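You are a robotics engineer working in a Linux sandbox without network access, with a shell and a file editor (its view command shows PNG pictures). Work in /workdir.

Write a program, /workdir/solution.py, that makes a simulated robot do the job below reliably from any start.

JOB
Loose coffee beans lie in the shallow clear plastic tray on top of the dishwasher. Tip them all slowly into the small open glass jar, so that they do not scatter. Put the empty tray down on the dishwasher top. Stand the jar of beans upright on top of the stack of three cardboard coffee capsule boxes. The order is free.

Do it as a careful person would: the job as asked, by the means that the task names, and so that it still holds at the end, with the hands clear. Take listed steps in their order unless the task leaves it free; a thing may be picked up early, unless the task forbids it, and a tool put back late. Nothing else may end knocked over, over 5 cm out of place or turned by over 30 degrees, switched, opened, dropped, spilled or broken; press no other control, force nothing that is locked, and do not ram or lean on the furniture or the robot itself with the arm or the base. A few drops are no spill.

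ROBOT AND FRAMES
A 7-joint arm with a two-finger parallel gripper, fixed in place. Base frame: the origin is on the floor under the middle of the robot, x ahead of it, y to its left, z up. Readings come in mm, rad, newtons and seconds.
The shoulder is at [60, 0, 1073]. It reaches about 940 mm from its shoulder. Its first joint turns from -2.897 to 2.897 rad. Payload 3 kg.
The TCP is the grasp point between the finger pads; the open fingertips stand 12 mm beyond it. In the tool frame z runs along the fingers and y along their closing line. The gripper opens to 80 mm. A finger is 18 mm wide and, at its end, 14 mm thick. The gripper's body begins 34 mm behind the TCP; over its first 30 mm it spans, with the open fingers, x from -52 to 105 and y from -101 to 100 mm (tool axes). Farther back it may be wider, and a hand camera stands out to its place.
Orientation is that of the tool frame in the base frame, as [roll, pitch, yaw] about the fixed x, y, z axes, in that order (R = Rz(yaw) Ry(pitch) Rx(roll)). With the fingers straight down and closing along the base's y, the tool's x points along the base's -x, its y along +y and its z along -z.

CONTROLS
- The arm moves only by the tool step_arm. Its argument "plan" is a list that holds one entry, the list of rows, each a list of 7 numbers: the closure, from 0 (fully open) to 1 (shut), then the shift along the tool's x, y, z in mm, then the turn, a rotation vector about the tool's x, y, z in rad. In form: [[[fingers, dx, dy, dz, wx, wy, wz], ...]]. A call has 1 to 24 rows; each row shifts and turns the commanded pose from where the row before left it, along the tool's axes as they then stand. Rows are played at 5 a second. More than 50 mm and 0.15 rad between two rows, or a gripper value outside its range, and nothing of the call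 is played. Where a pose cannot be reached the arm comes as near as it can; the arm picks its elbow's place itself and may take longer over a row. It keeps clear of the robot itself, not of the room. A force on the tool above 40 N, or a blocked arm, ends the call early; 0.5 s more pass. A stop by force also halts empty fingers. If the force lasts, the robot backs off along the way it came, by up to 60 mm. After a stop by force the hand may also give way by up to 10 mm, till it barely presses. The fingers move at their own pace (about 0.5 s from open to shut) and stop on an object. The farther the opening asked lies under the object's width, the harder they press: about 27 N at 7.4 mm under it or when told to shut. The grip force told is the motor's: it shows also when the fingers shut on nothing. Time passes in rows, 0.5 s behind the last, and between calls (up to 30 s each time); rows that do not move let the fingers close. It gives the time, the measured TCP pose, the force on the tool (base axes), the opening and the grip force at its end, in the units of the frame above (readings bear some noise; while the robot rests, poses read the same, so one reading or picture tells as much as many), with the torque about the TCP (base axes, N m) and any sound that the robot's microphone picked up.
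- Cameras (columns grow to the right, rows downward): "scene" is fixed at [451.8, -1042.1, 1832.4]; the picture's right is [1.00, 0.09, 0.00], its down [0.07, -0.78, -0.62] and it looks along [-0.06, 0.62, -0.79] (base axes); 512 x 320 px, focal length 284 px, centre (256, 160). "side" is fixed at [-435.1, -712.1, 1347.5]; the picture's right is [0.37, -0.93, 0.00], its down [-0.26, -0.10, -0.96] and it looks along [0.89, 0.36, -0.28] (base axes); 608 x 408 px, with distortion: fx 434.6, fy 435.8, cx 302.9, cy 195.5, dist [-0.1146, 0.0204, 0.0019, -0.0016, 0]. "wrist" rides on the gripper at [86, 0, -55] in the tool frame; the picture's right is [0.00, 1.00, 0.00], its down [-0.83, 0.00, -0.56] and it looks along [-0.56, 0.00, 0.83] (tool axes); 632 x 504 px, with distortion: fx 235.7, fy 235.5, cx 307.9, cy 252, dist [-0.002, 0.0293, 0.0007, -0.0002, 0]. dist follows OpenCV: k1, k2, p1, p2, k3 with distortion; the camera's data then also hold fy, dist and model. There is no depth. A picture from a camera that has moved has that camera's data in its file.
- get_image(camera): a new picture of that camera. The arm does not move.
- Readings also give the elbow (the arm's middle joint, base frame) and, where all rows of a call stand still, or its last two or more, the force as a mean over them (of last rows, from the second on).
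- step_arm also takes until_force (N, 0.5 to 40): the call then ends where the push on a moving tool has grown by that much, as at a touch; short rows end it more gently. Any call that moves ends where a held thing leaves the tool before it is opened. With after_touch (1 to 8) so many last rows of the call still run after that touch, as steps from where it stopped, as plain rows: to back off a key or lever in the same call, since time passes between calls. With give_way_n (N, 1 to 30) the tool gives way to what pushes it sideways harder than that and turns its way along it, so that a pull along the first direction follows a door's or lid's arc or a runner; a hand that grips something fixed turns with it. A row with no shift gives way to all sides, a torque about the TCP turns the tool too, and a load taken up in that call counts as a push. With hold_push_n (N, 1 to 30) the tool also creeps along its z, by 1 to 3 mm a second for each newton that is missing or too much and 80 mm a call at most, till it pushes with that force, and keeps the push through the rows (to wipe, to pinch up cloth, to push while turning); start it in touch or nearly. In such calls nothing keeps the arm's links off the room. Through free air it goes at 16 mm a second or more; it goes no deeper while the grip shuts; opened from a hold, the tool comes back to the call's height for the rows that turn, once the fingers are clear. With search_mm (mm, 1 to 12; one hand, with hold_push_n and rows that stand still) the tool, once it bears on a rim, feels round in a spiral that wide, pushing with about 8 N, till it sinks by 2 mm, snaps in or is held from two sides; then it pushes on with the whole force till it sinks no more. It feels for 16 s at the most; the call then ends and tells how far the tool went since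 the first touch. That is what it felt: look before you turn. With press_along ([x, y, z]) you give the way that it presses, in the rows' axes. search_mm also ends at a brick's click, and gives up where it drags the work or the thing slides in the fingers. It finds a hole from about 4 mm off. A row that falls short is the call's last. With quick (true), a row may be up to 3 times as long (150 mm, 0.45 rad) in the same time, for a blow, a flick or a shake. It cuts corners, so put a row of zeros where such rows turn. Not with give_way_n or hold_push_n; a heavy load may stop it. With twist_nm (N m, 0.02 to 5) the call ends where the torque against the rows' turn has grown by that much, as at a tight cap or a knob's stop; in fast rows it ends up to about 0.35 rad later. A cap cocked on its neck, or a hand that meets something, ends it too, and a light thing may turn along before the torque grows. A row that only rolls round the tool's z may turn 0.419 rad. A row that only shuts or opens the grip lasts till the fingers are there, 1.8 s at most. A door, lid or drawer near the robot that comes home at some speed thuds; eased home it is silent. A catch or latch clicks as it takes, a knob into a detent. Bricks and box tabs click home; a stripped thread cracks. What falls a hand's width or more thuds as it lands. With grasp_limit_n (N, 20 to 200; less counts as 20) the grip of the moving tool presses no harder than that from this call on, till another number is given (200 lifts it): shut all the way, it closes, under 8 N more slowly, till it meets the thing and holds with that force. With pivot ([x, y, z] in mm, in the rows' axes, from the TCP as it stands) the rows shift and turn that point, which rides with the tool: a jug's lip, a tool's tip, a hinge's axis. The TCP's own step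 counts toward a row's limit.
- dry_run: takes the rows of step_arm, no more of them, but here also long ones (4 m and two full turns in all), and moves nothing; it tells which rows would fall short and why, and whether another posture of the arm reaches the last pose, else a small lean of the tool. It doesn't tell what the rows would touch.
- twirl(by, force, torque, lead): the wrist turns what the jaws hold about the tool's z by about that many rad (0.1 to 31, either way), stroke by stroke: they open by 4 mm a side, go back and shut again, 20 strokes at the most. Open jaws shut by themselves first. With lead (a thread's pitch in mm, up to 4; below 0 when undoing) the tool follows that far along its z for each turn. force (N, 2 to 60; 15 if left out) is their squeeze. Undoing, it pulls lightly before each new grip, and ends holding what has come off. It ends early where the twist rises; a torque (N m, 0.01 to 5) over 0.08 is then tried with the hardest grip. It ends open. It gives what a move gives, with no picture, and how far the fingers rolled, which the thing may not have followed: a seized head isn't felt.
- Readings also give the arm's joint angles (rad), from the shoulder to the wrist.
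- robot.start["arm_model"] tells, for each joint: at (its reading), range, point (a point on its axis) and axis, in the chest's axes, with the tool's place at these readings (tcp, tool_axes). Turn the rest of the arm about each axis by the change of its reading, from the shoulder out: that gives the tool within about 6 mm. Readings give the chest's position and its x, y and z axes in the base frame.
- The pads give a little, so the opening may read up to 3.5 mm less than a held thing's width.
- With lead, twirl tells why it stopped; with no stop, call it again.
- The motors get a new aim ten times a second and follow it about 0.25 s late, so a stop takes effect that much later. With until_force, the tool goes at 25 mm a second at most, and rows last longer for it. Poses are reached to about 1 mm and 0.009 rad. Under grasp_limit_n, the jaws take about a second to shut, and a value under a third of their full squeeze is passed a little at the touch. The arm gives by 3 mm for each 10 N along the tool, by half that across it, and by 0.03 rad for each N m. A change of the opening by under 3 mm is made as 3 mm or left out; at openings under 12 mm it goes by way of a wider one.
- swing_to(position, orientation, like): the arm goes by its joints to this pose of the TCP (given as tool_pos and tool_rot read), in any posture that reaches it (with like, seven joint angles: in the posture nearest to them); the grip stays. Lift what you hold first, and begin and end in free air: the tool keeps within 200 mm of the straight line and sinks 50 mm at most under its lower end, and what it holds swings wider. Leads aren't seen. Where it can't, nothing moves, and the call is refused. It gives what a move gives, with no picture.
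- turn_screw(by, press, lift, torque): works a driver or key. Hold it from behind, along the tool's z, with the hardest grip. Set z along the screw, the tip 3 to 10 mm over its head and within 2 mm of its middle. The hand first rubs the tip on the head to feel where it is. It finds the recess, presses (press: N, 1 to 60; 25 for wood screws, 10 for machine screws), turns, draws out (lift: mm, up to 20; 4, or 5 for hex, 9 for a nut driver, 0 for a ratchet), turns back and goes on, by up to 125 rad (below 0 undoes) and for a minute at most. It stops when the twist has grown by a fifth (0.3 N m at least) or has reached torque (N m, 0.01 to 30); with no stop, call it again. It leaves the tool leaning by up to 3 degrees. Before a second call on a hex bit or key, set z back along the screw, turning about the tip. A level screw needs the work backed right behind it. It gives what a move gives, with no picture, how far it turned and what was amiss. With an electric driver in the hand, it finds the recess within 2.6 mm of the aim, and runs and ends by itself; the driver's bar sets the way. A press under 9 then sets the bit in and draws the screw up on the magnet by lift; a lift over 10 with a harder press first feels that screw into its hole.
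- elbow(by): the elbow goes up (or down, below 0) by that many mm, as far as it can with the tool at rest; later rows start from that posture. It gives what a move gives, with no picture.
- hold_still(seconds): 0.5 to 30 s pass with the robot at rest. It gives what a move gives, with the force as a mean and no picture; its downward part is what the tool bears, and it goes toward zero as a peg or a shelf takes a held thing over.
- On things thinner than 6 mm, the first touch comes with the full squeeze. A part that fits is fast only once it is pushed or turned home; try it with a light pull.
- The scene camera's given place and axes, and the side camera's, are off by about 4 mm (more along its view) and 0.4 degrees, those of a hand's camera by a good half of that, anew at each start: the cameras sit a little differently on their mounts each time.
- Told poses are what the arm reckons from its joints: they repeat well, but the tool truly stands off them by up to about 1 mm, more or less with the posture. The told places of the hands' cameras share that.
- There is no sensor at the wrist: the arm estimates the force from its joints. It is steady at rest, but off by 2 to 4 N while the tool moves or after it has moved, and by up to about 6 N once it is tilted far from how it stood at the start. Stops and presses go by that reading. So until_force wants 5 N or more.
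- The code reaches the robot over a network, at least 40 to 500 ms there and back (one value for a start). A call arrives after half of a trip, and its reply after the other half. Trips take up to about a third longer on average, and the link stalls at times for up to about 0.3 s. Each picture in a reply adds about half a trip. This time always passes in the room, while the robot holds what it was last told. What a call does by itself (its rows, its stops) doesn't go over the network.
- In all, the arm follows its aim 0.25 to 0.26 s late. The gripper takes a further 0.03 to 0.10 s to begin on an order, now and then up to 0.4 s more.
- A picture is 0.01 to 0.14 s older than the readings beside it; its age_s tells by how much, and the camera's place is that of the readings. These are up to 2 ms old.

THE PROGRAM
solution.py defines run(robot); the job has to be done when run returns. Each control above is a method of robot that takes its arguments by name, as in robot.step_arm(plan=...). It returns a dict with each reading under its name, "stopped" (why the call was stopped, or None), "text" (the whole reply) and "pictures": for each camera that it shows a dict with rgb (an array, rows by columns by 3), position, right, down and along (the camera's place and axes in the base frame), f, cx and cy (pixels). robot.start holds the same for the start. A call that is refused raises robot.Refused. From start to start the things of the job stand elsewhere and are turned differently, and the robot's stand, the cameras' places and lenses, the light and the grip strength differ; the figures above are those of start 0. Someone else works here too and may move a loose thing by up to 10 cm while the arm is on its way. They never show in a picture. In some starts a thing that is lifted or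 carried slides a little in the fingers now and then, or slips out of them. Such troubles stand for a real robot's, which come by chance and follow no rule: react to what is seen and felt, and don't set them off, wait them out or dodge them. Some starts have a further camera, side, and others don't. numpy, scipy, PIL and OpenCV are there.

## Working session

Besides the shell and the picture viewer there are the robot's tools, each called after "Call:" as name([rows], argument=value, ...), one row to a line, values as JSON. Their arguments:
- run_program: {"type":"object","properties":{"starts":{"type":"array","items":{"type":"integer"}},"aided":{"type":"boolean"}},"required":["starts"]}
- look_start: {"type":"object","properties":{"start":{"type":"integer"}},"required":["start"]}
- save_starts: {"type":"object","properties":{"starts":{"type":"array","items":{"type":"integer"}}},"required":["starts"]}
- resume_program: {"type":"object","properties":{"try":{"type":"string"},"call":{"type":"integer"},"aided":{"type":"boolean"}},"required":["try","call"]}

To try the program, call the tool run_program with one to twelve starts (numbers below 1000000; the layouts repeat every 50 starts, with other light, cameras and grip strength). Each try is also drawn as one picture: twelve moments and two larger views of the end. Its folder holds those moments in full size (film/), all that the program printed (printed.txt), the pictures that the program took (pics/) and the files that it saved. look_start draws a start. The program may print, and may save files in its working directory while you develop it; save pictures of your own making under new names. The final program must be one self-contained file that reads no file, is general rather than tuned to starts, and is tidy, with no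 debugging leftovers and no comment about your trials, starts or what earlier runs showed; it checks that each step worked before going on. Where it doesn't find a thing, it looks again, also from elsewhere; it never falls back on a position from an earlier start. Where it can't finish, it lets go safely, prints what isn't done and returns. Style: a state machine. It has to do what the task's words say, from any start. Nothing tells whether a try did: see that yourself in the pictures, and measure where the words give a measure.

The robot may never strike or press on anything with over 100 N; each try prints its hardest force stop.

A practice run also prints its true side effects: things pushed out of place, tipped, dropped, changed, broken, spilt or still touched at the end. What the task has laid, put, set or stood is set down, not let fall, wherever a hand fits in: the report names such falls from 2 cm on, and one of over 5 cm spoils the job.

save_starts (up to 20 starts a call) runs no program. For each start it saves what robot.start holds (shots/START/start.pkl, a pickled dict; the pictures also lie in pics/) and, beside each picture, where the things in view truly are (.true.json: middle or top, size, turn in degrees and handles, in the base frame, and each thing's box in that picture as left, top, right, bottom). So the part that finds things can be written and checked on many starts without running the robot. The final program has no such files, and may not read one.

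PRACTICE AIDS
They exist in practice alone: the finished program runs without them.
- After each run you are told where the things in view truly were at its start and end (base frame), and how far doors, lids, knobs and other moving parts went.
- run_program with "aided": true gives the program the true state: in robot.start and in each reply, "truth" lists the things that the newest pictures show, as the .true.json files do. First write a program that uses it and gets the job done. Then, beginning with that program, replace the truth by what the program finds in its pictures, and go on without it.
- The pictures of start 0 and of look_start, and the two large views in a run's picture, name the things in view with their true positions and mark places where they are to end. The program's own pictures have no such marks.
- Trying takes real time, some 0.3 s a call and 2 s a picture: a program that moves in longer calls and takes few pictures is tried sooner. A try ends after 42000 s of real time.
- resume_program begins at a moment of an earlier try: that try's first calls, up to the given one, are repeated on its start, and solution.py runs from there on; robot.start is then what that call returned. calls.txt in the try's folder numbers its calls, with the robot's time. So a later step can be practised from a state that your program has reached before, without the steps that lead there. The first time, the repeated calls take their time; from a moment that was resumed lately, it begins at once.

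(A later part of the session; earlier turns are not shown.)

View /workdir/v/cnt1.png

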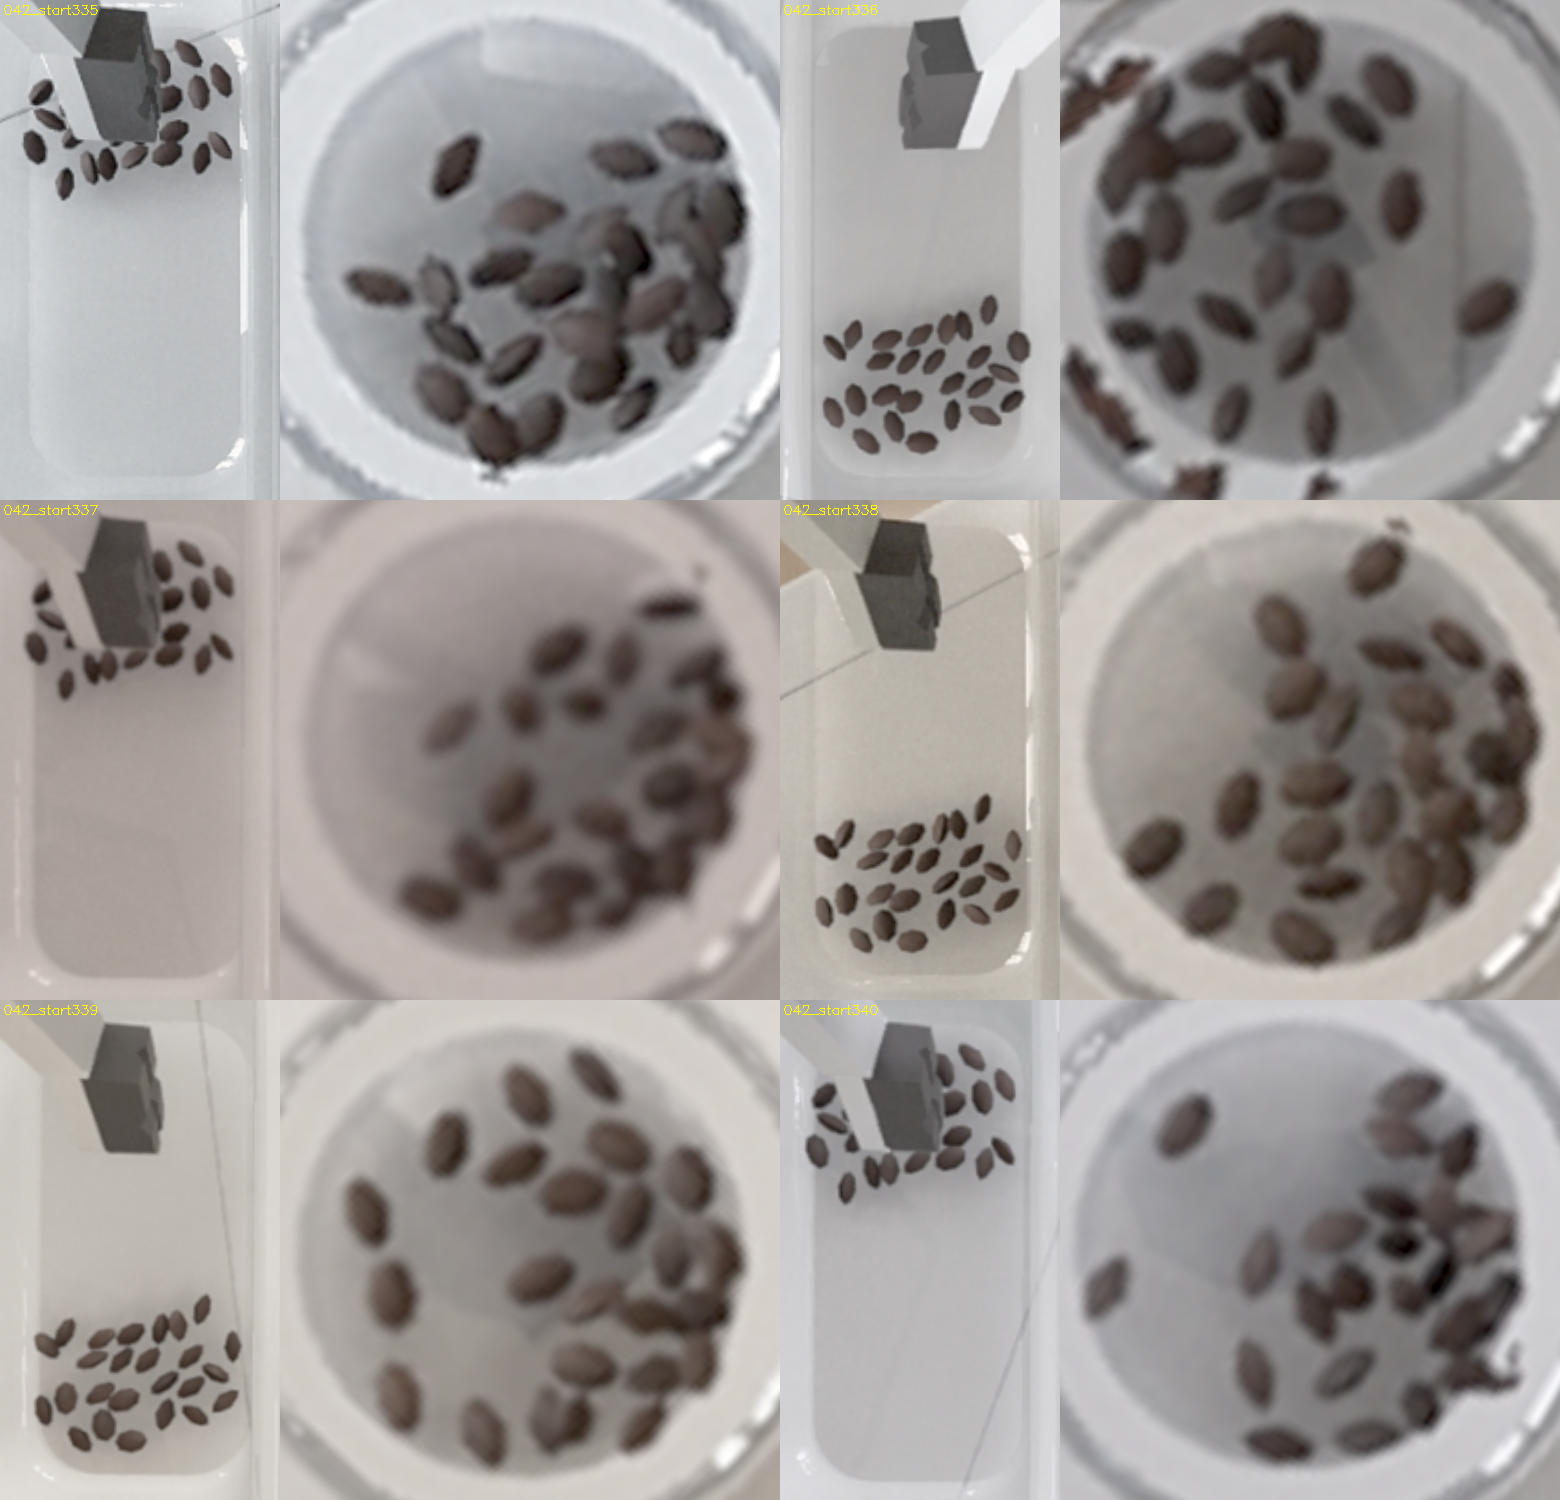

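View /workdir/v/cnt2.png

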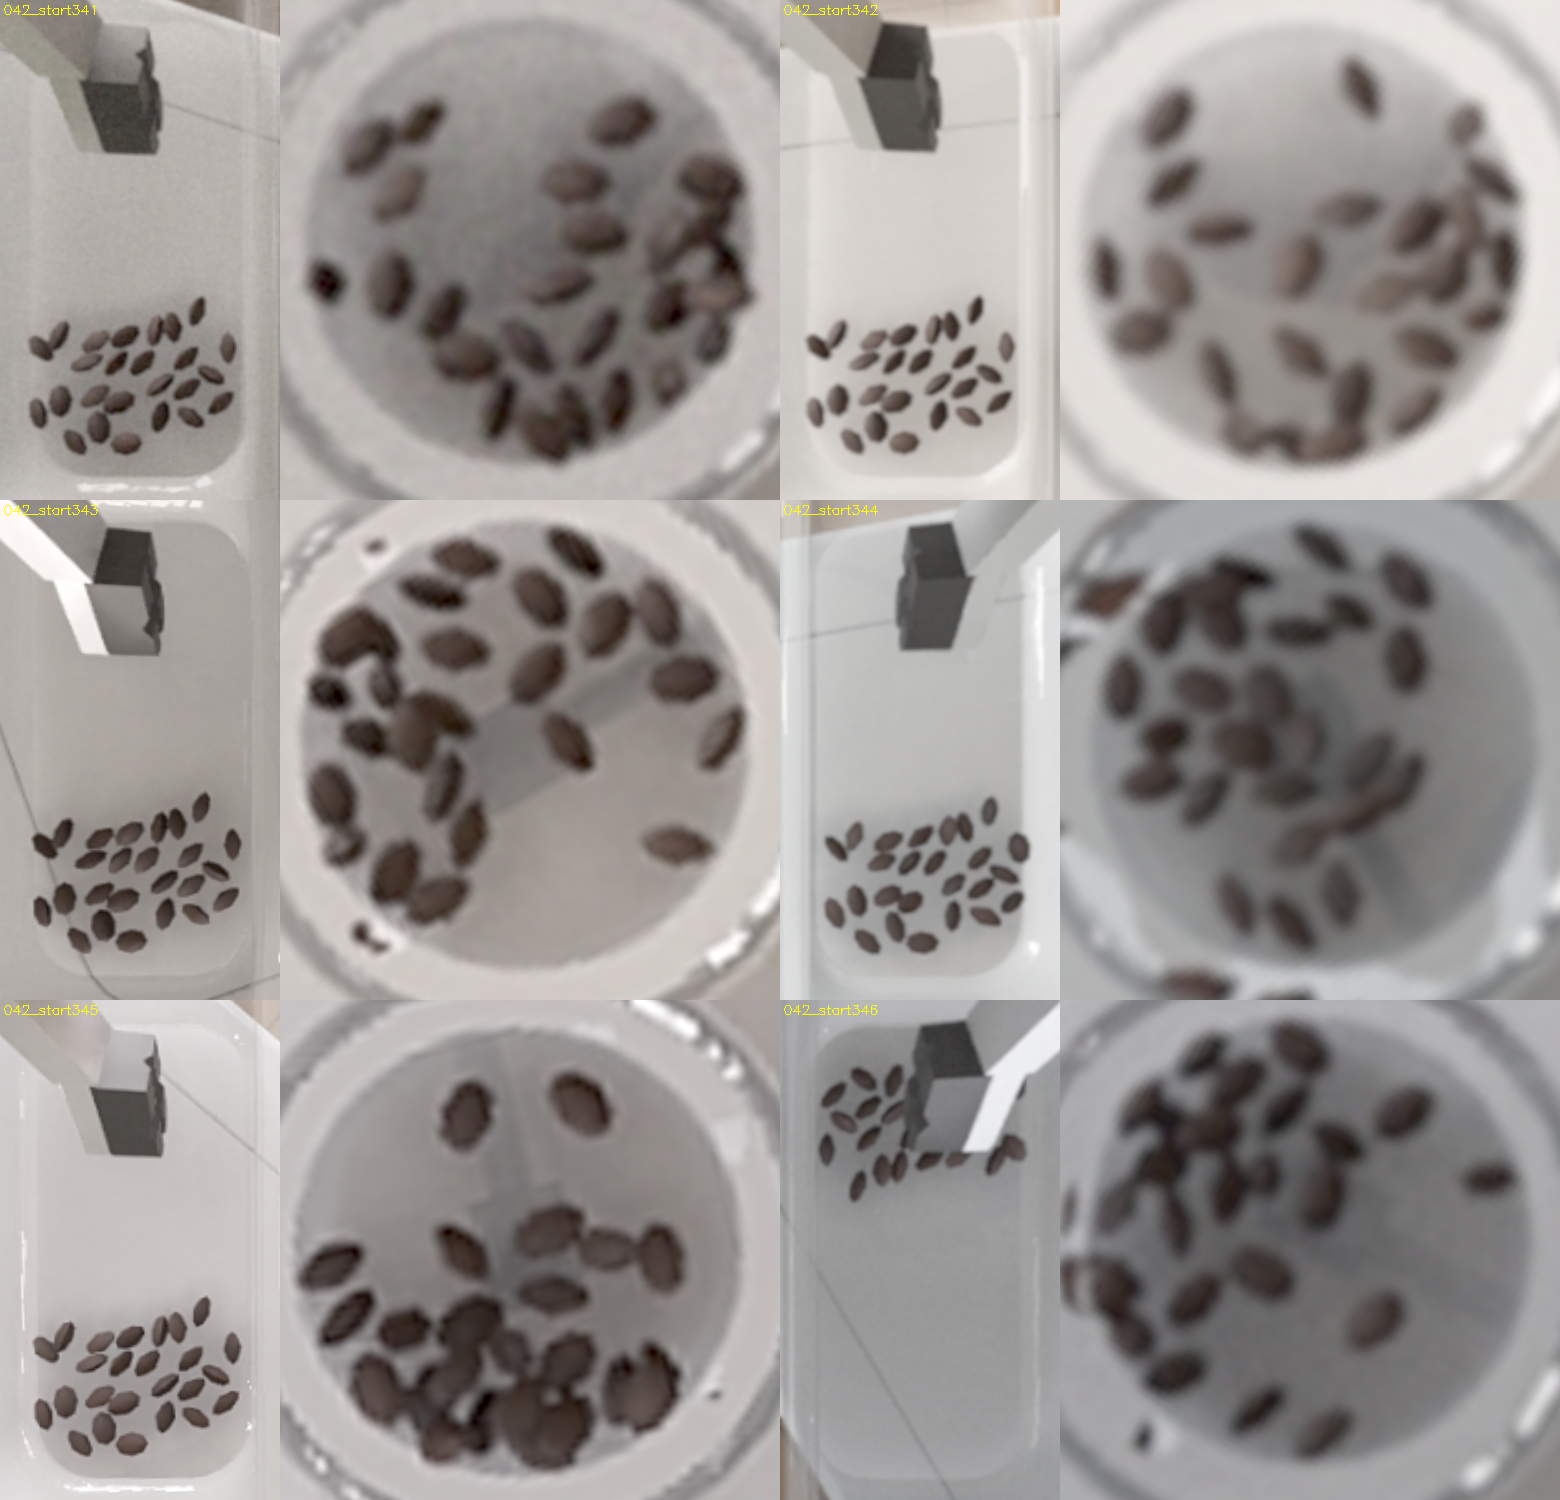

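Call:
run_program(starts=[347,348,349,350,351,352,353,354,355,357,359,380])

```text
start 347: the program ran to its end; ended at 352 s after 196 calls; force stops 0; side effects: none; picture: runs/043_start347/film.png
truly, at the start (base frame, mm): food box middle [374.0, -755.0, 880.0], turned -59.0 degrees; yoghurt jar middle [407.0, -560.0, 885.0], turned 81.0 degrees; dishwasher top top [385.0, -540.0, 850.0], turned -90.0 degrees; sealed box of medium roast capsules middle [788.0, -317.0, 1072.0], turned -90.0 degrees
truly, at the end (base frame, mm): food box middle [396.0, -711.0, 880.0], turned -59.0 degrees; yoghurt jar middle [768.0, -317.0, 1152.0], turned 113.0 degrees; dishwasher top top [385.0, -540.0, 850.0], turned -90.0 degrees; sealed box of medium roast capsules middle [789.0, -317.0, 1072.0], turned -90.0 degrees; sealed box of mild roast capsules middle [788.0, -319.0, 983.0], turned -89.0 degrees; coffee machine plug middle [895.0, -299.0, 1121.0], turned -90.0 degrees; dishwasher plug middle [895.0, -374.0, 1121.0], turned -90.0 degrees; sealed box of dark roast capsules middle [788.0, -317.0, 894.0], turned -89.0 degrees; kettle plug middle [895.0, -448.0, 1121.0], turned -90.0 degrees; coffee machine cord middle [844.0, -365.0, 913.0]; capsule lid middle [600.0, -542.0, 1099.0], turned to -0.0 degrees (shut 0.0, open 85.0); dishwasher cord middle [889.0, -382.0, 944.0]; water tank lid middle [784.0, -565.0, 1093.0], turned -90.0 degrees; coffee machine middle [669.0, -551.0, 973.0], turned -97.0 degrees; coffee machine water tank middle [784.0, -565.0, 977.0], turned -90.0 degrees
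truly, parts that move: capsule lid turns from 0 (shut) to 85 (open) degrees: -0 at the start, -0 to -0 on the way, -0 at the end; coffee machine power button slides from 0 (shut) to 3 (open) mm: -0 at the start, -0 to -0 on the way, -0 at the end; coffee machine espresso button slides from 0 (shut) to 3 (open) mm: -0 at the start, -0 to -0 on the way, -0 at the end; coffee machine lungo button slides from 0 (shut) to 3 (open) mm: -0 at the start, -0 to -0 on the way, -0 at the end; kettle lid turns from 0 (shut) to 82 (open) degrees: -0 at the start, -0 to -0 on the way, -0 at the end; kettle switch turns from 0 (shut) to 14 (open) degrees: 0 at the start, 0 to 0 on the way, 0 at the end; dishwasher door turns from 0 (shut) to 88 (open) degrees: 0 at the start, 0 to 0 on the way, 0 at the end; dishwasher programme dial turns from 0 (shut) to 120 (open) degrees: 0 at the start, 0 to 0 on the way, 0 at the end

start 348: the program ran to its end; ended at 185 s after 127 calls; force stops 0; side effects: none; picture: runs/043_start348/film.png
truly, at the start (base frame, mm): food box middle [325.0, -594.0, 880.0], turned -77.0 degrees; yoghurt jar middle [403.0, -441.0, 885.0], turned 7.0 degrees; dishwasher top top [385.0, -540.0, 850.0], turned -90.0 degrees; sealed box of medium roast capsules middle [788.0, -317.0, 1072.0], turned -90.0 degrees
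truly, at the end (base frame, mm): food box middle [370.0, -713.0, 880.0], turned 121.0 degrees; yoghurt jar middle [771.0, -317.0, 1152.0], turned 7.0 degrees; dishwasher top top [385.0, -540.0, 850.0], turned -90.0 degrees; sealed box of medium roast capsules middle [788.0, -317.0, 1072.0], turned -90.0 degrees; kettle switch middle [552.0, -657.0, 888.0], turned to 0.0 degrees (shut 0.0, open 14.0); capsule lid middle [600.0, -542.0, 1099.0], turned to -0.0 degrees (shut 0.0, open 85.0); kettle lid middle [622.0, -736.0, 1074.0], turned to -0.0 degrees (shut 0.0, open 82.0); glass kettle middle [601.0, -711.0, 973.0], turned 132.0 degrees; coffee machine middle [669.0, -551.0, 973.0], turned -97.0 degrees; kettle base middle [625.0, -738.0, 861.0], turned 132.0 degrees; coffee machine lungo button middle [707.0, -587.0, 1098.0], slid to -0.0 (shut 0.0, open 3.0); dishwasher start button middle [262.0, -368.0, 792.0], slid to -0.0 (shut 0.0, open 3.0); dishwasher programme dial middle [256.0, -318.0, 790.0], turned to 0.0 degrees (shut 0.0, open 120.0); water tank lid middle [784.0, -566.0, 1093.0], turned -90.0 degrees; coffee machine water tank middle [784.0, -566.0, 977.0], turned -90.0 degrees; dishwasher power button middle [262.0, -268.0, 792.0], slid to -0.0 (shut 0.0, open 3.0)
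truly, parts that move: capsule lid turns from 0 (shut) to 85 (open) degrees: -0 at the start, -0 to -0 on the way, -0 at the end; coffee machine power button slides from 0 (shut) to 3 (open) mm: -0 at the start, -0 to -0 on the way, -0 at the end; coffee machine espresso button slides from 0 (shut) to 3 (open) mm: -0 at the start, -0 to -0 on the way, -0 at the end; coffee machine lungo button slides from 0 (shut) to 3 (open) mm: -0 at the start, -0 to -0 on the way, -0 at the end; kettle lid turns from 0 (shut) to 82 (open) degrees: -0 at the start, -0 to -0 on the way, -0 at the end; kettle switch turns from 0 (shut) to 14 (open) degrees: 0 at the start, 0 to 0 on the way, 0 at the end; dishwasher start button slides from 0 (shut) to 3 (open) mm: -0 at the start, -0 to -0 on the way, -0 at the end; dishwasher programme dial turns from 0 (shut) to 120 (open) degrees: 0 at the start, 0 to 0 on the way, 0 at the end

start 349: the program ran to its end; ended at 241 s after 127 calls; force stops 0; side effects: none; picture: runs/043_start349/film.png
truly, at the start (base frame, mm): food box middle [320.0, -697.0, 880.0], turned 95.0 degrees; yoghurt jar middle [374.0, -429.0, 885.0], turned -48.0 degrees; dishwasher top top [385.0, -540.0, 850.0], turned -90.0 degrees; sealed box of medium roast capsules middle [788.0, -317.0, 1072.0], turned -90.0 degrees
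truly, at the end (base frame, mm): food box middle [395.0, -708.0, 880.0], turned 121.0 degrees; yoghurt jar middle [770.0, -317.0, 1152.0], turned -46.0 degrees; dishwasher top top [385.0, -540.0, 850.0], turned -90.0 degrees; sealed box of medium roast capsules middle [789.0, -318.0, 1072.0], turned -90.0 degrees; kettle switch middle [552.0, -657.0, 888.0], turned to 0.0 degrees (shut 0.0, open 14.0); capsule lid middle [600.0, -542.0, 1099.0], turned to -0.0 degrees (shut 0.0, open 85.0); kettle lid middle [623.0, -736.0, 1074.0], turned to -0.0 degrees (shut 0.0, open 82.0); glass kettle middle [601.0, -711.0, 973.0], turned 132.0 degrees; coffee machine middle [669.0, -551.0, 973.0], turned -97.0 degrees; kettle base middle [625.0, -738.0, 861.0], turned 132.0 degrees; coffee machine lungo button middle [707.0, -587.0, 1098.0], slid to -0.0 (shut 0.0, open 3.0); coffee machine espresso button middle [711.0, -556.0, 1098.0], slid to -0.0 (shut 0.0, open 3.0); coffee machine power button middle [715.0, -525.0, 1098.0], slid to -0.0 (shut 0.0, open 3.0); dishwasher programme dial middle [256.0, -318.0, 790.0], turned to 0.0 degrees (shut 0.0, open 120.0); water tank lid middle [784.0, -565.0, 1093.0], turned -90.0 degrees; coffee machine water tank middle [784.0, -565.0, 977.0], turned -90.0 degrees
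truly, parts that move: capsule lid turns from 0 (shut) to 85 (open) degrees: -0 at the start, -0 to -0 on the way, -0 at the end; coffee machine power button slides from 0 (shut) to 3 (open) mm: -0 at the start, -0 to -0 on the way, -0 at the end; coffee machine espresso button slides from 0 (shut) to 3 (open) mm: -0 at the start, -0 to -0 on the way, -0 at the end; coffee machine lungo button slides from 0 (shut) to 3 (open) mm: -0 at the start, -0 to -0 on the way, -0 at the end; kettle lid turns from 0 (shut) to 82 (open) degrees: -0 at the start, -0 to -0 on the way, -0 at the end; kettle switch turns from 0 (shut) to 14 (open) degrees: 0 at the start, 0 to 0 on the way, 0 at the end; dishwasher programme dial turns from 0 (shut) to 120 (open) degrees: 0 at the start, 0 to 0 on the way, 0 at the end; dishwasher door turns from 0 (shut) to 88 (open) degrees: 0 at the start, 0 to 0 on the way, 0 at the end

start 350: the program ran to its end; ended at 208 s after 123 calls; force stops 0; side effects: none; picture: runs/043_start350/film.png
truly, at the start (base frame, mm): food box middle [335.0, -673.0, 880.0], turned 91.0 degrees; yoghurt jar middle [266.0, -340.0, 885.0], turned -112.0 degrees; dishwasher top top [335.0, -540.0, 850.0], turned -90.0 degrees; sealed box of medium roast capsules middle [738.0, -317.0, 1072.0], turned -90.0 degrees
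truly, at the end (base frame, mm): food box middle [347.0, -570.0, 880.0], turned 60.0 degrees; yoghurt jar middle [720.0, -316.0, 1152.0], turned -117.0 degrees; dishwasher top top [335.0, -540.0, 850.0], turned -90.0 degrees; sealed box of medium roast capsules middle [738.0, -317.0, 1072.0], turned -90.0 degrees; kettle switch middle [502.0, -657.0, 888.0], turned to 0.0 degrees (shut 0.0, open 14.0); capsule lid middle [550.0, -542.0, 1099.0], turned to -0.0 degrees (shut 0.0, open 85.0); kettle lid middle [573.0, -736.0, 1074.0], turned to -0.0 degrees (shut 0.0, open 82.0); glass kettle middle [551.0, -711.0, 973.0], turned 132.0 degrees; coffee machine middle [619.0, -551.0, 973.0], turned -97.0 degrees; kettle base middle [575.0, -738.0, 861.0], turned 132.0 degrees; coffee machine lungo button middle [657.0, -587.0, 1098.0], slid to -0.0 (shut 0.0, open 3.0); coffee machine power button middle [665.0, -525.0, 1098.0], slid to -0.0 (shut 0.0, open 3.0); water tank lid middle [734.0, -565.0, 1093.0], turned -90.0 degrees; coffee machine water tank middle [734.0, -565.0, 977.0], turned -90.0 degrees
truly, parts that move: capsule lid turns from 0 (shut) to 85 (open) degrees: -0 at the start, -0 to -0 on the way, -0 at the end; coffee machine power button slides from 0 (shut) to 3 (open) mm: -0 at the start, -0 to -0 on the way, -0 at the end; coffee machine espresso button slides from 0 (shut) to 3 (open) mm: -0 at the start, -0 to -0 on the way, -0 at the end; coffee machine lungo button slides from 0 (shut) to 3 (open) mm: -0 at the start, -0 to -0 on the way, -0 at the end; kettle lid turns from 0 (shut) to 82 (open) degrees: -0 at the start, -0 to -0 on the way, -0 at the end; kettle switch turns from 0 (shut) to 14 (open) degrees: 0 at the start, 0 to 0 on the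 way, 0 at the end; dishwasher programme dial turns from 0 (shut) to 120 (open) degrees: 0 at the start, 0 to 0 on the way, 0 at the end; dishwasher door turns from 0 (shut) to 88 (open) degrees: 0 at the start, 0 to 0 on the way, 0 at the end

start 351: the program ran to its end; ended at 244 s after 148 calls; force stops 0; side effects: none; picture: runs/043_start351/film.png
truly, at the start (base frame, mm): food box middle [322.0, -738.0, 880.0], turned 63.0 degrees; yoghurt jar middle [412.0, -331.0, 885.0], turned -60.0 degrees; dishwasher top top [335.0, -590.0, 850.0], turned -90.0 degrees; sealed box of medium roast capsules middle [738.0, -367.0, 1072.0], turned -90.0 degrees
truly, at the end (base frame, mm): food box middle [322.0, -539.0, 880.0], turned 30.0 degrees; yoghurt jar middle [721.0, -369.0, 1152.0], turned -60.0 degrees; dishwasher top top [335.0, -590.0, 850.0], turned -90.0 degrees; sealed box of medium roast capsules middle [738.0, -367.0, 1072.0], turned -90.0 degrees; kettle switch middle [502.0, -707.0, 888.0], turned to 0.0 degrees (shut 0.0, open 14.0); capsule lid middle [550.0, -592.0, 1099.0], turned to -0.0 degrees (shut 0.0, open 85.0); kettle lid middle [573.0, -786.0, 1074.0], turned to -0.0 degrees (shut 0.0, open 82.0); glass kettle middle [551.0, -761.0, 973.0], turned 132.0 degrees; coffee machine middle [619.0, -601.0, 973.0], turned -97.0 degrees; kettle base middle [575.0, -788.0, 861.0], turned 132.0 degrees; dishwasher programme dial middle [206.0, -368.0, 790.0], turned to 0.0 degrees (shut 0.0, open 120.0); water tank lid middle [734.0, -615.0, 1093.0], turned -90.0 degrees; coffee machine water tank middle [734.0, -615.0, 977.0], turned -90.0 degrees
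truly, parts that move: capsule lid turns from 0 (shut) to 85 (open) degrees: -0 at the start, -0 to -0 on the way, -0 at the end; coffee machine power button slides from 0 (shut) to 3 (open) mm: -0 at the start, -0 to -0 on the way, -0 at the end; coffee machine espresso button slides from 0 (shut) to 3 (open) mm: -0 at the start, -0 to -0 on the way, -0 at the end; kettle lid turns from 0 (shut) to 82 (open) degrees: -0 at the start, -0 to -0 on the way, -0 at the end; kettle switch turns from 0 (shut) to 14 (open) degrees: 0 at the start, 0 to 0 on the way, 0 at the end; dishwasher programme dial turns from 0 (shut) to 120 (open) degrees: 0 at the start, 0 to 0 on the way, 0 at the end; dishwasher door turns from 0 (shut) to 88 (open) degrees: 0 at the start, 0 to 0 on the way, 0 at the end; tap lever turns from 0 (shut) to 40 (open) degrees: 0 at the start, 0 to 0 on the way, 0 at the end
fetch_tray: the tray slipped out of the fingers

start 352: the program ran to its end; ended at 225 s after 144 calls; force stops 0; side effects: none; picture: runs/043_start352/film.png
truly, at the start (base frame, mm): food box middle [298.0, -683.0, 880.0], turned -153.0 degrees; yoghurt jar middle [440.0, -346.0, 885.0], turned -120.0 degrees; dishwasher top top [335.0, -540.0, 850.0], turned -90.0 degrees; sealed box of medium roast capsules middle [738.0, -317.0, 1072.0], turned -90.0 degrees; capsule lid middle [550.0, -542.0, 1099.0], turned to -0.0 degrees (shut 0.0, open 85.0)
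truly, at the end (base frame, mm): food box middle [319.0, -641.0, 880.0], turned -119.0 degrees; yoghurt jar middle [719.0, -317.0, 1152.0], turned -120.0 degrees; dishwasher top top [335.0, -540.0, 850.0], turned -90.0 degrees; sealed box of medium roast capsules middle [738.0, -317.0, 1072.0], turned -90.0 degrees; kettle switch middle [502.0, -657.0, 888.0], turned to 0.0 degrees (shut 0.0, open 14.0); capsule lid middle [550.0, -542.0, 1099.0], turned to -0.0 degrees (shut 0.0, open 85.0); kettle lid middle [572.0, -736.0, 1074.0], turned to -0.0 degrees (shut 0.0, open 82.0); glass kettle middle [551.0, -711.0, 973.0], turned 132.0 degrees; coffee machine middle [619.0, -551.0, 973.0], turned -97.0 degrees; kettle base middle [575.0, -738.0, 861.0], turned 132.0 degrees; coffee machine lungo button middle [657.0, -587.0, 1098.0], slid to -0.0 (shut 0.0, open 3.0); dishwasher start button middle [212.0, -368.0, 792.0], slid to -0.0 (shut 0.0, open 3.0); dishwasher programme dial middle [206.0, -318.0, 790.0], turned to 0.0 degrees (shut 0.0, open 120.0); water tank lid middle [734.0, -566.0, 1093.0], turned -90.0 degrees; coffee machine water tank middle [734.0, -566.0, 977.0], turned -90.0 degrees; dishwasher power button middle [212.0, -268.0, 792.0], slid to -0.0 (shut 0.0, open 3.0)
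truly, parts that move: capsule lid turns from 0 (shut) to 85 (open) degrees: -0 at the start, -0 to -0 on the way, -0 at the end; coffee machine espresso button slides from 0 (shut) to 3 (open) mm: -0 at the start, -0 to -0 on the way, -0 at the end; coffee machine power button slides from 0 (shut) to 3 (open) mm: -0 at the start, -0 to -0 on the way, -0 at the end; coffee machine lungo button slides from 0 (shut) to 3 (open) mm: -0 at the start, -0 to -0 on the way, -0 at the end; kettle lid turns from 0 (shut) to 82 (open) degrees: -0 at the start, -0 to -0 on the way, -0 at the end; kettle switch turns from 0 (shut) to 14 (open) degrees: 0 at the start, 0 to 0 on the way, 0 at the end; dishwasher start button slides from 0 (shut) to 3 (open) mm: -0 at the start, -0 to -0 on the way, -0 at the end; dishwasher programme dial turns from 0 (shut) to 120 (open) degrees: 0 at the start, 0 to 0 on the way, 0 at the end

start 353: the program ran to its end; ended at 208 s after 115 calls; force stops 0; side effects: none; picture: runs/043_start353/film.png
truly, at the start (base frame, mm): food box middle [334.0, -673.0, 880.0], turned -164.0 degrees; yoghurt jar middle [426.0, -409.0, 885.0], turned -6.0 degrees; dishwasher top top [385.0, -590.0, 850.0], turned -90.0 degrees; sealed box of medium roast capsules middle [788.0, -367.0, 1072.0], turned -90.0 degrees
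truly, at the end (base frame, mm): food box middle [371.0, -620.0, 880.0], turned -119.0 degrees; yoghurt jar middle [770.0, -366.0, 1152.0], turned 56.0 degrees; dishwasher top top [385.0, -590.0, 850.0], turned -90.0 degrees; sealed box of medium roast capsules middle [791.0, -369.0, 1072.0], turned -90.0 degrees; kettle switch middle [552.0, -707.0, 888.0], turned to 0.0 degrees (shut 0.0, open 14.0); capsule lid middle [600.0, -592.0, 1099.0], turned to -0.0 degrees (shut 0.0, open 85.0); kettle lid middle [622.0, -786.0, 1074.0], turned to -0.0 degrees (shut 0.0, open 82.0); glass kettle middle [601.0, -761.0, 973.0], turned 132.0 degrees; coffee machine middle [669.0, -601.0, 973.0], turned -97.0 degrees; kettle base middle [625.0, -788.0, 861.0], turned 132.0 degrees; dishwasher start button middle [262.0, -418.0, 792.0], slid to -0.0 (shut 0.0, open 3.0); dishwasher programme dial middle [256.0, -368.0, 790.0], turned to 0.0 degrees (shut 0.0, open 120.0); water tank lid middle [784.0, -616.0, 1093.0], turned -90.0 degrees; coffee machine water tank middle [784.0, -616.0, 977.0], turned -90.0 degrees; dishwasher power button middle [262.0, -318.0, 792.0], slid to -0.0 (shut 0.0, open 3.0)
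truly, parts that move: capsule lid turns from 0 (shut) to 85 (open) degrees: -0 at the start, -0 to -0 on the way, -0 at the end; kettle lid turns from 0 (shut) to 82 (open) degrees: -0 at the start, -0 to -0 on the way, -0 at the end; kettle switch turns from 0 (shut) to 14 (open) degrees: 0 at the start, 0 to 0 on the way, 0 at the end; coffee machine power button slides from 0 (shut) to 3 (open) mm: -0 at the start, -0 to -0 on the way, -0 at the end; coffee machine espresso button slides from 0 (shut) to 3 (open) mm: -0 at the start, -0 to -0 on the way, -0 at the end; coffee machine lungo button slides from 0 (shut) to 3 (open) mm: -0 at the start, -0 to -0 on the way, -0 at the end; dishwasher start button slides from 0 (shut) to 3 (open) mm: -0 at the start, -0 to -0 on the way, -0 at the end; dishwasher programme dial turns from 0 (shut) to 120 (open) degrees: 0 at the start, 0 to 0 on the way, 0 at the end

start 354: the program ran to its end; ended at 180 s after 121 calls; force stops 0; side effects: none; picture: runs/043_start354/film.png
truly, at the start (base frame, mm): food box middle [358.0, -694.0, 880.0], turned -124.0 degrees; yoghurt jar middle [343.0, -419.0, 885.0], turned -109.0 degrees; dishwasher top top [385.0, -540.0, 850.0], turned -90.0 degrees; sealed box of medium roast capsules middle [788.0, -317.0, 1072.0], turned -90.0 degrees
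truly, at the end (base frame, mm): food box middle [373.0, -641.0, 880.0], turned -120.0 degrees; yoghurt jar middle [770.0, -317.0, 1152.0], turned -78.0 degrees; dishwasher top top [385.0, -540.0, 850.0], turned -90.0 degrees; sealed box of medium roast capsules middle [789.0, -318.0, 1072.0], turned -90.0 degrees; kettle switch middle [552.0, -657.0, 888.0], turned to 0.0 degrees (shut 0.0, open 14.0); capsule lid middle [600.0, -542.0, 1099.0], turned to -0.0 degrees (shut 0.0, open 85.0); kettle lid middle [623.0, -736.0, 1074.0], turned to -0.0 degrees (shut 0.0, open 82.0); glass kettle middle [601.0, -711.0, 973.0], turned 132.0 degrees; coffee machine middle [669.0, -551.0, 973.0], turned -97.0 degrees; kettle base middle [625.0, -738.0, 861.0], turned 132.0 degrees; dishwasher start button middle [263.0, -368.0, 792.0], slid to -0.0 (shut 0.0, open 3.0); dishwasher programme dial middle [256.0, -318.0, 790.0], turned to 0.0 degrees (shut 0.0, open 120.0); water tank lid middle [784.0, -565.0, 1093.0], turned -90.0 degrees; coffee machine water tank middle [784.0, -565.0, 977.0], turned -90.0 degrees; dishwasher power button middle [263.0, -268.0, 792.0], slid to -0.0 (shut 0.0, open 3.0)
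truly, parts that move: capsule lid turns from 0 (shut) to 85 (open) degrees: -0 at the start, -0 to -0 on the way, -0 at the end; coffee machine power button slides from 0 (shut) to 3 (open) mm: -0 at the start, -0 to -0 on the way, -0 at the end; coffee machine espresso button slides from 0 (shut) to 3 (open) mm: -0 at the start, -0 to -0 on the way, -0 at the end; coffee machine lungo button slides from 0 (shut) to 3 (open) mm: -0 at the start, -0 to -0 on the way, -0 at the end; kettle lid turns from 0 (shut) to 82 (open) degrees: -0 at the start, -0 to -0 on the way, -0 at the end; kettle switch turns from 0 (shut) to 14 (open) degrees: 0 at the start, 0 to 0 on the way, 0 at the end; dishwasher start button slides from 0 (shut) to 3 (open) mm: -0 at the start, -0 to -0 on the way, -0 at the end; dishwasher programme dial turns from 0 (shut) to 120 (open) degrees: 0 at the start, 0 to 0 on the way, 0 at the end

start 355: the program ran to its end; ended at 221 s after 118 calls; force stops 0; side effects: none; picture: runs/043_start355/film.png
truly, at the start (base frame, mm): food box middle [281.0, -736.0, 880.0], turned -135.0 degrees; yoghurt jar middle [427.0, -305.0, 885.0], turned -154.0 degrees; dishwasher top top [335.0, -540.0, 850.0], turned -90.0 degrees; sealed box of medium roast capsules middle [738.0, -317.0, 1072.0], turned -90.0 degrees
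truly, at the end (base frame, mm): food box middle [321.0, -489.0, 880.0], turned -59.0 degrees; yoghurt jar middle [720.0, -318.0, 1152.0], turned -154.0 degrees; dishwasher top top [335.0, -540.0, 850.0], turned -90.0 degrees; sealed box of medium roast capsules middle [738.0, -317.0, 1072.0], turned -90.0 degrees; kettle switch middle [502.0, -657.0, 888.0], turned to 0.0 degrees (shut 0.0, open 14.0); capsule lid middle [550.0, -542.0, 1099.0], turned to -0.0 degrees (shut 0.0, open 85.0); kettle lid middle [573.0, -736.0, 1074.0], turned to -0.0 degrees (shut 0.0, open 82.0); glass kettle middle [551.0, -711.0, 973.0], turned 132.0 degrees; coffee machine middle [619.0, -551.0, 973.0], turned -97.0 degrees; kettle base middle [575.0, -738.0, 861.0], turned 132.0 degrees; dishwasher programme dial middle [206.0, -318.0, 790.0], turned to 0.0 degrees (shut 0.0, open 120.0); water tank lid middle [734.0, -565.0, 1093.0], turned -90.0 degrees; coffee machine water tank middle [734.0, -565.0, 977.0], turned -90.0 degrees
truly, parts that move: capsule lid turns from 0 (shut) to 85 (open) degrees: -0 at the start, -0 to -0 on the way, -0 at the end; coffee machine power button slides from 0 (shut) to 3 (open) mm: -0 at the start, -0 to -0 on the way, -0 at the end; coffee machine espresso button slides from 0 (shut) to 3 (open) mm: -0 at the start, -0 to -0 on the way, -0 at the end; coffee machine lungo button slides from 0 (shut) to 3 (open) mm: -0 at the start, -0 to -0 on the way, -0 at the end; kettle lid turns from 0 (shut) to 82 (open) degrees: -0 at the start, -0 to -0 on the way, -0 at the end; kettle switch turns from 0 (shut) to 14 (open) degrees: 0 at the start, 0 to 0 on the way, 0 at the end; dishwasher programme dial turns from 0 (shut) to 120 (open) degrees: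 0 at the start, 0 to 0 on the way, 0 at the end; dishwasher door turns from 0 (shut) to 88 (open) degrees: 0 at the start, 0 to 0 on the way, 0 at the end

start 357: the program ran to its end; ended at 256 s after 136 calls; force stops 0; side effects: none; picture: runs/043_start357/film.png
truly, at the start (base frame, mm): food box middle [218.0, -592.0, 880.0], turned 115.0 degrees; yoghurt jar middle [319.0, -225.0, 885.0], turned -131.0 degrees; dishwasher top top [285.0, -490.0, 850.0], turned -90.0 degrees; sealed box of medium roast capsules middle [688.0, -267.0, 1072.0], turned -90.0 degrees; capsule lid middle [500.0, -492.0, 1099.0], turned to -0.0 degrees (shut 0.0, open 85.0)
truly, at the end (base frame, mm): food box middle [269.0, -663.0, 880.0], turned 60.0 degrees; yoghurt jar middle [671.0, -266.0, 1152.0], turned -130.0 degrees; dishwasher top top [285.0, -490.0, 850.0], turned -90.0 degrees; sealed box of medium roast capsules middle [688.0, -267.0, 1072.0], turned -90.0 degrees; kettle switch middle [452.0, -607.0, 888.0], turned to 0.0 degrees (shut 0.0, open 14.0); kettle lid middle [523.0, -686.0, 1074.0], turned to -0.0 degrees (shut 0.0, open 82.0); capsule lid middle [500.0, -492.0, 1099.0], turned to -0.0 degrees (shut 0.0, open 85.0); glass kettle middle [501.0, -661.0, 973.0], turned 132.0 degrees; kettle base middle [525.0, -688.0, 861.0], turned 132.0 degrees; coffee machine middle [569.0, -501.0, 973.0], turned -97.0 degrees; dishwasher start button middle [163.0, -318.0, 792.0], slid to -0.0 (shut 0.0, open 3.0); dishwasher programme dial middle [156.0, -268.0, 790.0], turned to 0.0 degrees (shut 0.0, open 120.0)
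truly, parts that move: capsule lid turns from 0 (shut) to 85 (open) degrees: -0 at the start, -0 to -0 on the way, -0 at the end; coffee machine espresso button slides from 0 (shut) to 3 (open) mm: -0 at the start, -0 to -0 on the way, -0 at the end; coffee machine power button slides from 0 (shut) to 3 (open) mm: -0 at the start, -0 to -0 on the way, -0 at the end; coffee machine lungo button slides from 0 (shut) to 3 (open) mm: -0 at the start, -0 to -0 on the way, -0 at the end; kettle lid turns from 0 (shut) to 82 (open) degrees: -0 at the start, -0 to -0 on the way, -0 at the end; kettle switch turns from 0 (shut) to 14 (open) degrees: 0 at the start, 0 to 0 on the way, 0 at the end; dishwasher start button slides from 0 (shut) to 3 (open) mm: -0 at the start, -0 to -0 on the way, -0 at the end; dishwasher programme dial turns from 0 (shut) to 120 (open) degrees: 0 at the start, 0 to 0 on the way, 0 at the end

start 359: the program ran to its end; ended at 163 s after 106 calls; force stops 0; side effects: none; picture: runs/043_start359/film.png
truly, at the start (base frame, mm): food box middle [292.0, -573.0, 880.0], turned -66.0 degrees; yoghurt jar middle [328.0, -424.0, 885.0], turned -114.0 degrees; dishwasher top top [335.0, -540.0, 850.0], turned -90.0 degrees; sealed box of medium roast capsules middle [738.0, -317.0, 1072.0], turned -90.0 degrees
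truly, at the end (base frame, mm): food box middle [344.0, -646.0, 880.0], turned -120.0 degrees; yoghurt jar middle [720.0, -316.0, 1152.0], turned -117.0 degrees; dishwasher top top [335.0, -540.0, 850.0], turned -90.0 degrees; sealed box of medium roast capsules middle [738.0, -317.0, 1072.0], turned -90.0 degrees; kettle switch middle [502.0, -657.0, 888.0], turned to 0.0 degrees (shut 0.0, open 14.0); capsule lid middle [550.0, -542.0, 1099.0], turned to -0.0 degrees (shut 0.0, open 85.0); kettle lid middle [572.0, -736.0, 1074.0], turned to -0.0 degrees (shut 0.0, open 82.0); glass kettle middle [551.0, -711.0, 973.0], turned 132.0 degrees; coffee machine middle [619.0, -551.0, 973.0], turned -97.0 degrees; kettle base middle [575.0, -738.0, 861.0], turned 132.0 degrees; dishwasher start button middle [212.0, -368.0, 792.0], slid to -0.0 (shut 0.0, open 3.0); dishwasher programme dial middle [206.0, -318.0, 790.0], turned to 0.0 degrees (shut 0.0, open 120.0); water tank lid middle [734.0, -566.0, 1093.0], turned -90.0 degrees; coffee machine water tank middle [734.0, -566.0, 977.0], turned -90.0 degrees; dishwasher power button middle [212.0, -268.0, 792.0], slid to -0.0 (shut 0.0, open 3.0)
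truly, parts that move: capsule lid turns from 0 (shut) to 85 (open) degrees: -0 at the start, -0 to -0 on the way, -0 at the end; coffee machine espresso button slides from 0 (shut) to 3 (open) mm: -0 at the start, -0 to -0 on the way, -0 at the end; coffee machine lungo button slides from 0 (shut) to 3 (open) mm: -0 at the start, -0 to -0 on the way, -0 at the end; coffee machine power button slides from 0 (shut) to 3 (open) mm: -0 at the start, -0 to -0 on the way, -0 at the end; kettle lid turns from 0 (shut) to 82 (open) degrees: -0 at the start, -0 to -0 on the way, -0 at the end; kettle switch turns from 0 (shut) to 14 (open) degrees: 0 at the start, 0 to 0 on the way, 0 at the end; dishwasher start button slides from 0 (shut) to 3 (open) mm: -0 at the start, -0 to -0 on the way, -0 at the end; dishwasher programme dial turns from 0 (shut) to 120 (open) degrees: 0 at the start, 0 to 0 on the way, 0 at the end

start 380: the program ran to its end; ended at 254 s after 128 calls; force stops 0; side effects: none; picture: runs/043_start380/film.png
truly, at the start (base frame, mm): food box middle [287.0, -648.0, 880.0], turned 18.0 degrees; yoghurt jar middle [250.0, -344.0, 885.0], turned 138.0 degrees; dishwasher top top [335.0, -490.0, 850.0], turned -90.0 degrees; sealed box of medium roast capsules middle [738.0, -267.0, 1072.0], turned -90.0 degrees; capsule lid middle [550.0, -492.0, 1099.0], turned to -0.0 degrees (shut 0.0, open 85.0)
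truly, at the end (base frame, mm): food box middle [322.0, -592.0, 880.0], turned -120.0 degrees; yoghurt jar middle [721.0, -267.0, 1152.0], turned 138.0 degrees; dishwasher top top [335.0, -490.0, 850.0], turned -90.0 degrees; sealed box of medium roast capsules middle [738.0, -268.0, 1072.0], turned -90.0 degrees; kettle switch middle [502.0, -607.0, 888.0], turned to 0.0 degrees (shut 0.0, open 14.0); capsule lid middle [550.0, -492.0, 1099.0], turned to -0.0 degrees (shut 0.0, open 85.0); kettle lid middle [572.0, -686.0, 1074.0], turned to -0.0 degrees (shut 0.0, open 82.0); glass kettle middle [551.0, -661.0, 973.0], turned 132.0 degrees; coffee machine middle [619.0, -501.0, 973.0], turned -97.0 degrees; kettle base middle [575.0, -688.0, 861.0], turned 132.0 degrees; coffee machine lungo button middle [657.0, -537.0, 1098.0], slid to -0.0 (shut 0.0, open 3.0); coffee machine espresso button middle [661.0, -506.0, 1098.0], slid to -0.0 (shut 0.0, open 3.0); coffee machine power button middle [665.0, -476.0, 1098.0], slid to -0.0 (shut 0.0, open 3.0); dishwasher programme dial middle [206.0, -268.0, 790.0], turned to 0.0 degrees (shut 0.0, open 120.0); water tank lid middle [734.0, -516.0, 1093.0], turned -90.0 degrees; coffee machine water tank middle [734.0, -516.0, 977.0], turned -90.0 degrees
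truly, parts that move: capsule lid turns from 0 (shut) to 85 (open) degrees: -0 at the start, -0 to -0 on the way, -0 at the end; coffee machine power button slides from 0 (shut) to 3 (open) mm: -0 at the start, -0 to -0 on the way, -0 at the end; coffee machine espresso button slides from 0 (shut) to 3 (open) mm: -0 at the start, -0 to -0 on the way, -0 at the end; coffee machine lungo button slides from 0 (shut) to 3 (open) mm: -0 at the start, -0 to -0 on the way, -0 at the end; kettle lid turns from 0 (shut) to 82 (open) degrees: -0 at the start, -0 to -0 on the way, -0 at the end; kettle switch turns from 0 (shut) to 14 (open) degrees: 0 at the start, 0 to 0 on the way, 0 at the end; dishwasher programme dial turns from 0 (shut) to 120 (open) degrees: 0 at the start, 0 to 0 on the way, 0 at the end; dishwasher power button slides from 0 (shut) to 3 (open) mm: -0 at the start, -0 to -0 on the way, -0 at the end
```

```bash
cd /workdir && python3 verify.py v/ver6.png 043_start34{7,8,9} 043_start35{0,1,2} && python3 verify.py v/ver7.png 043_start35{3,4,5,7,9} 043_start380; python3 count.py v/cnt3.png 043_start34{7,8,9} 043_start35{0,1,2}; python3 count.py v/cnt4.png 043_start35{3,4,5,7,9} 043_start380; python3 t_pourscore.py - '043_*' | tail -14; for d in runs/043_*; do echo $d: $(cat $d/printed.txt); done
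```

```text
043_start347 bean pick-ups at ['191', '197']
043_start348 bean pick-ups at []
043_start349 bean pick-ups at []
043_start350 bean pick-ups at []
043_start351 bean pick-ups at []
043_start352 bean pick-ups at []
043_start353 bean pick-ups at []
043_start354 bean pick-ups at []
043_start355 bean pick-ups at []
043_start357 bean pick-ups at []
043_start359 bean pick-ups at []
043_start380 bean pick-ups at []
043_start347 26:0.74(3) 71:0.53(3) 84:0.43(3)
043_start348 25:0.80(3) 70:0.63(1) 83:0.66(2)
043_start349 25:0.77(4) 70:0.83(1) 84:0.75(2)
043_start350 25:0.73(3) 72:0.69(4) 85:0.75(3)
043_start351 23:0.71(1)
043_start352 25:0.75(4) 70:0.75(1) 84:0.83(1)
043_start353 24:0.74(3) 69:0.79(3) 83:0.77(1)
043_start354 26:0.56(4) 71:0.60(3) 85:0.60(2)
043_start355 26:0.91(5) 71:0.75(3) 85:0.76(4)
043_start357 25:0.81(4) 70:0.73(2) 84:0.69(1)
043_start359 25:0.66(3) 70:0.71(2) 85:0.73(3)
043_start380 27:0.57(6) 71:0.44(4) 86:0.44(6)
runs/043_start347:
runs/043_start348:
runs/043_start349:
runs/043_start350:
runs/043_start351: fetch_tray: the tray slipped out of the fingers
runs/043_start352:
runs/043_start353:
runs/043_start354:
runs/043_start355:
runs/043_start357:
runs/043_start359:
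runs/043_start380:
```

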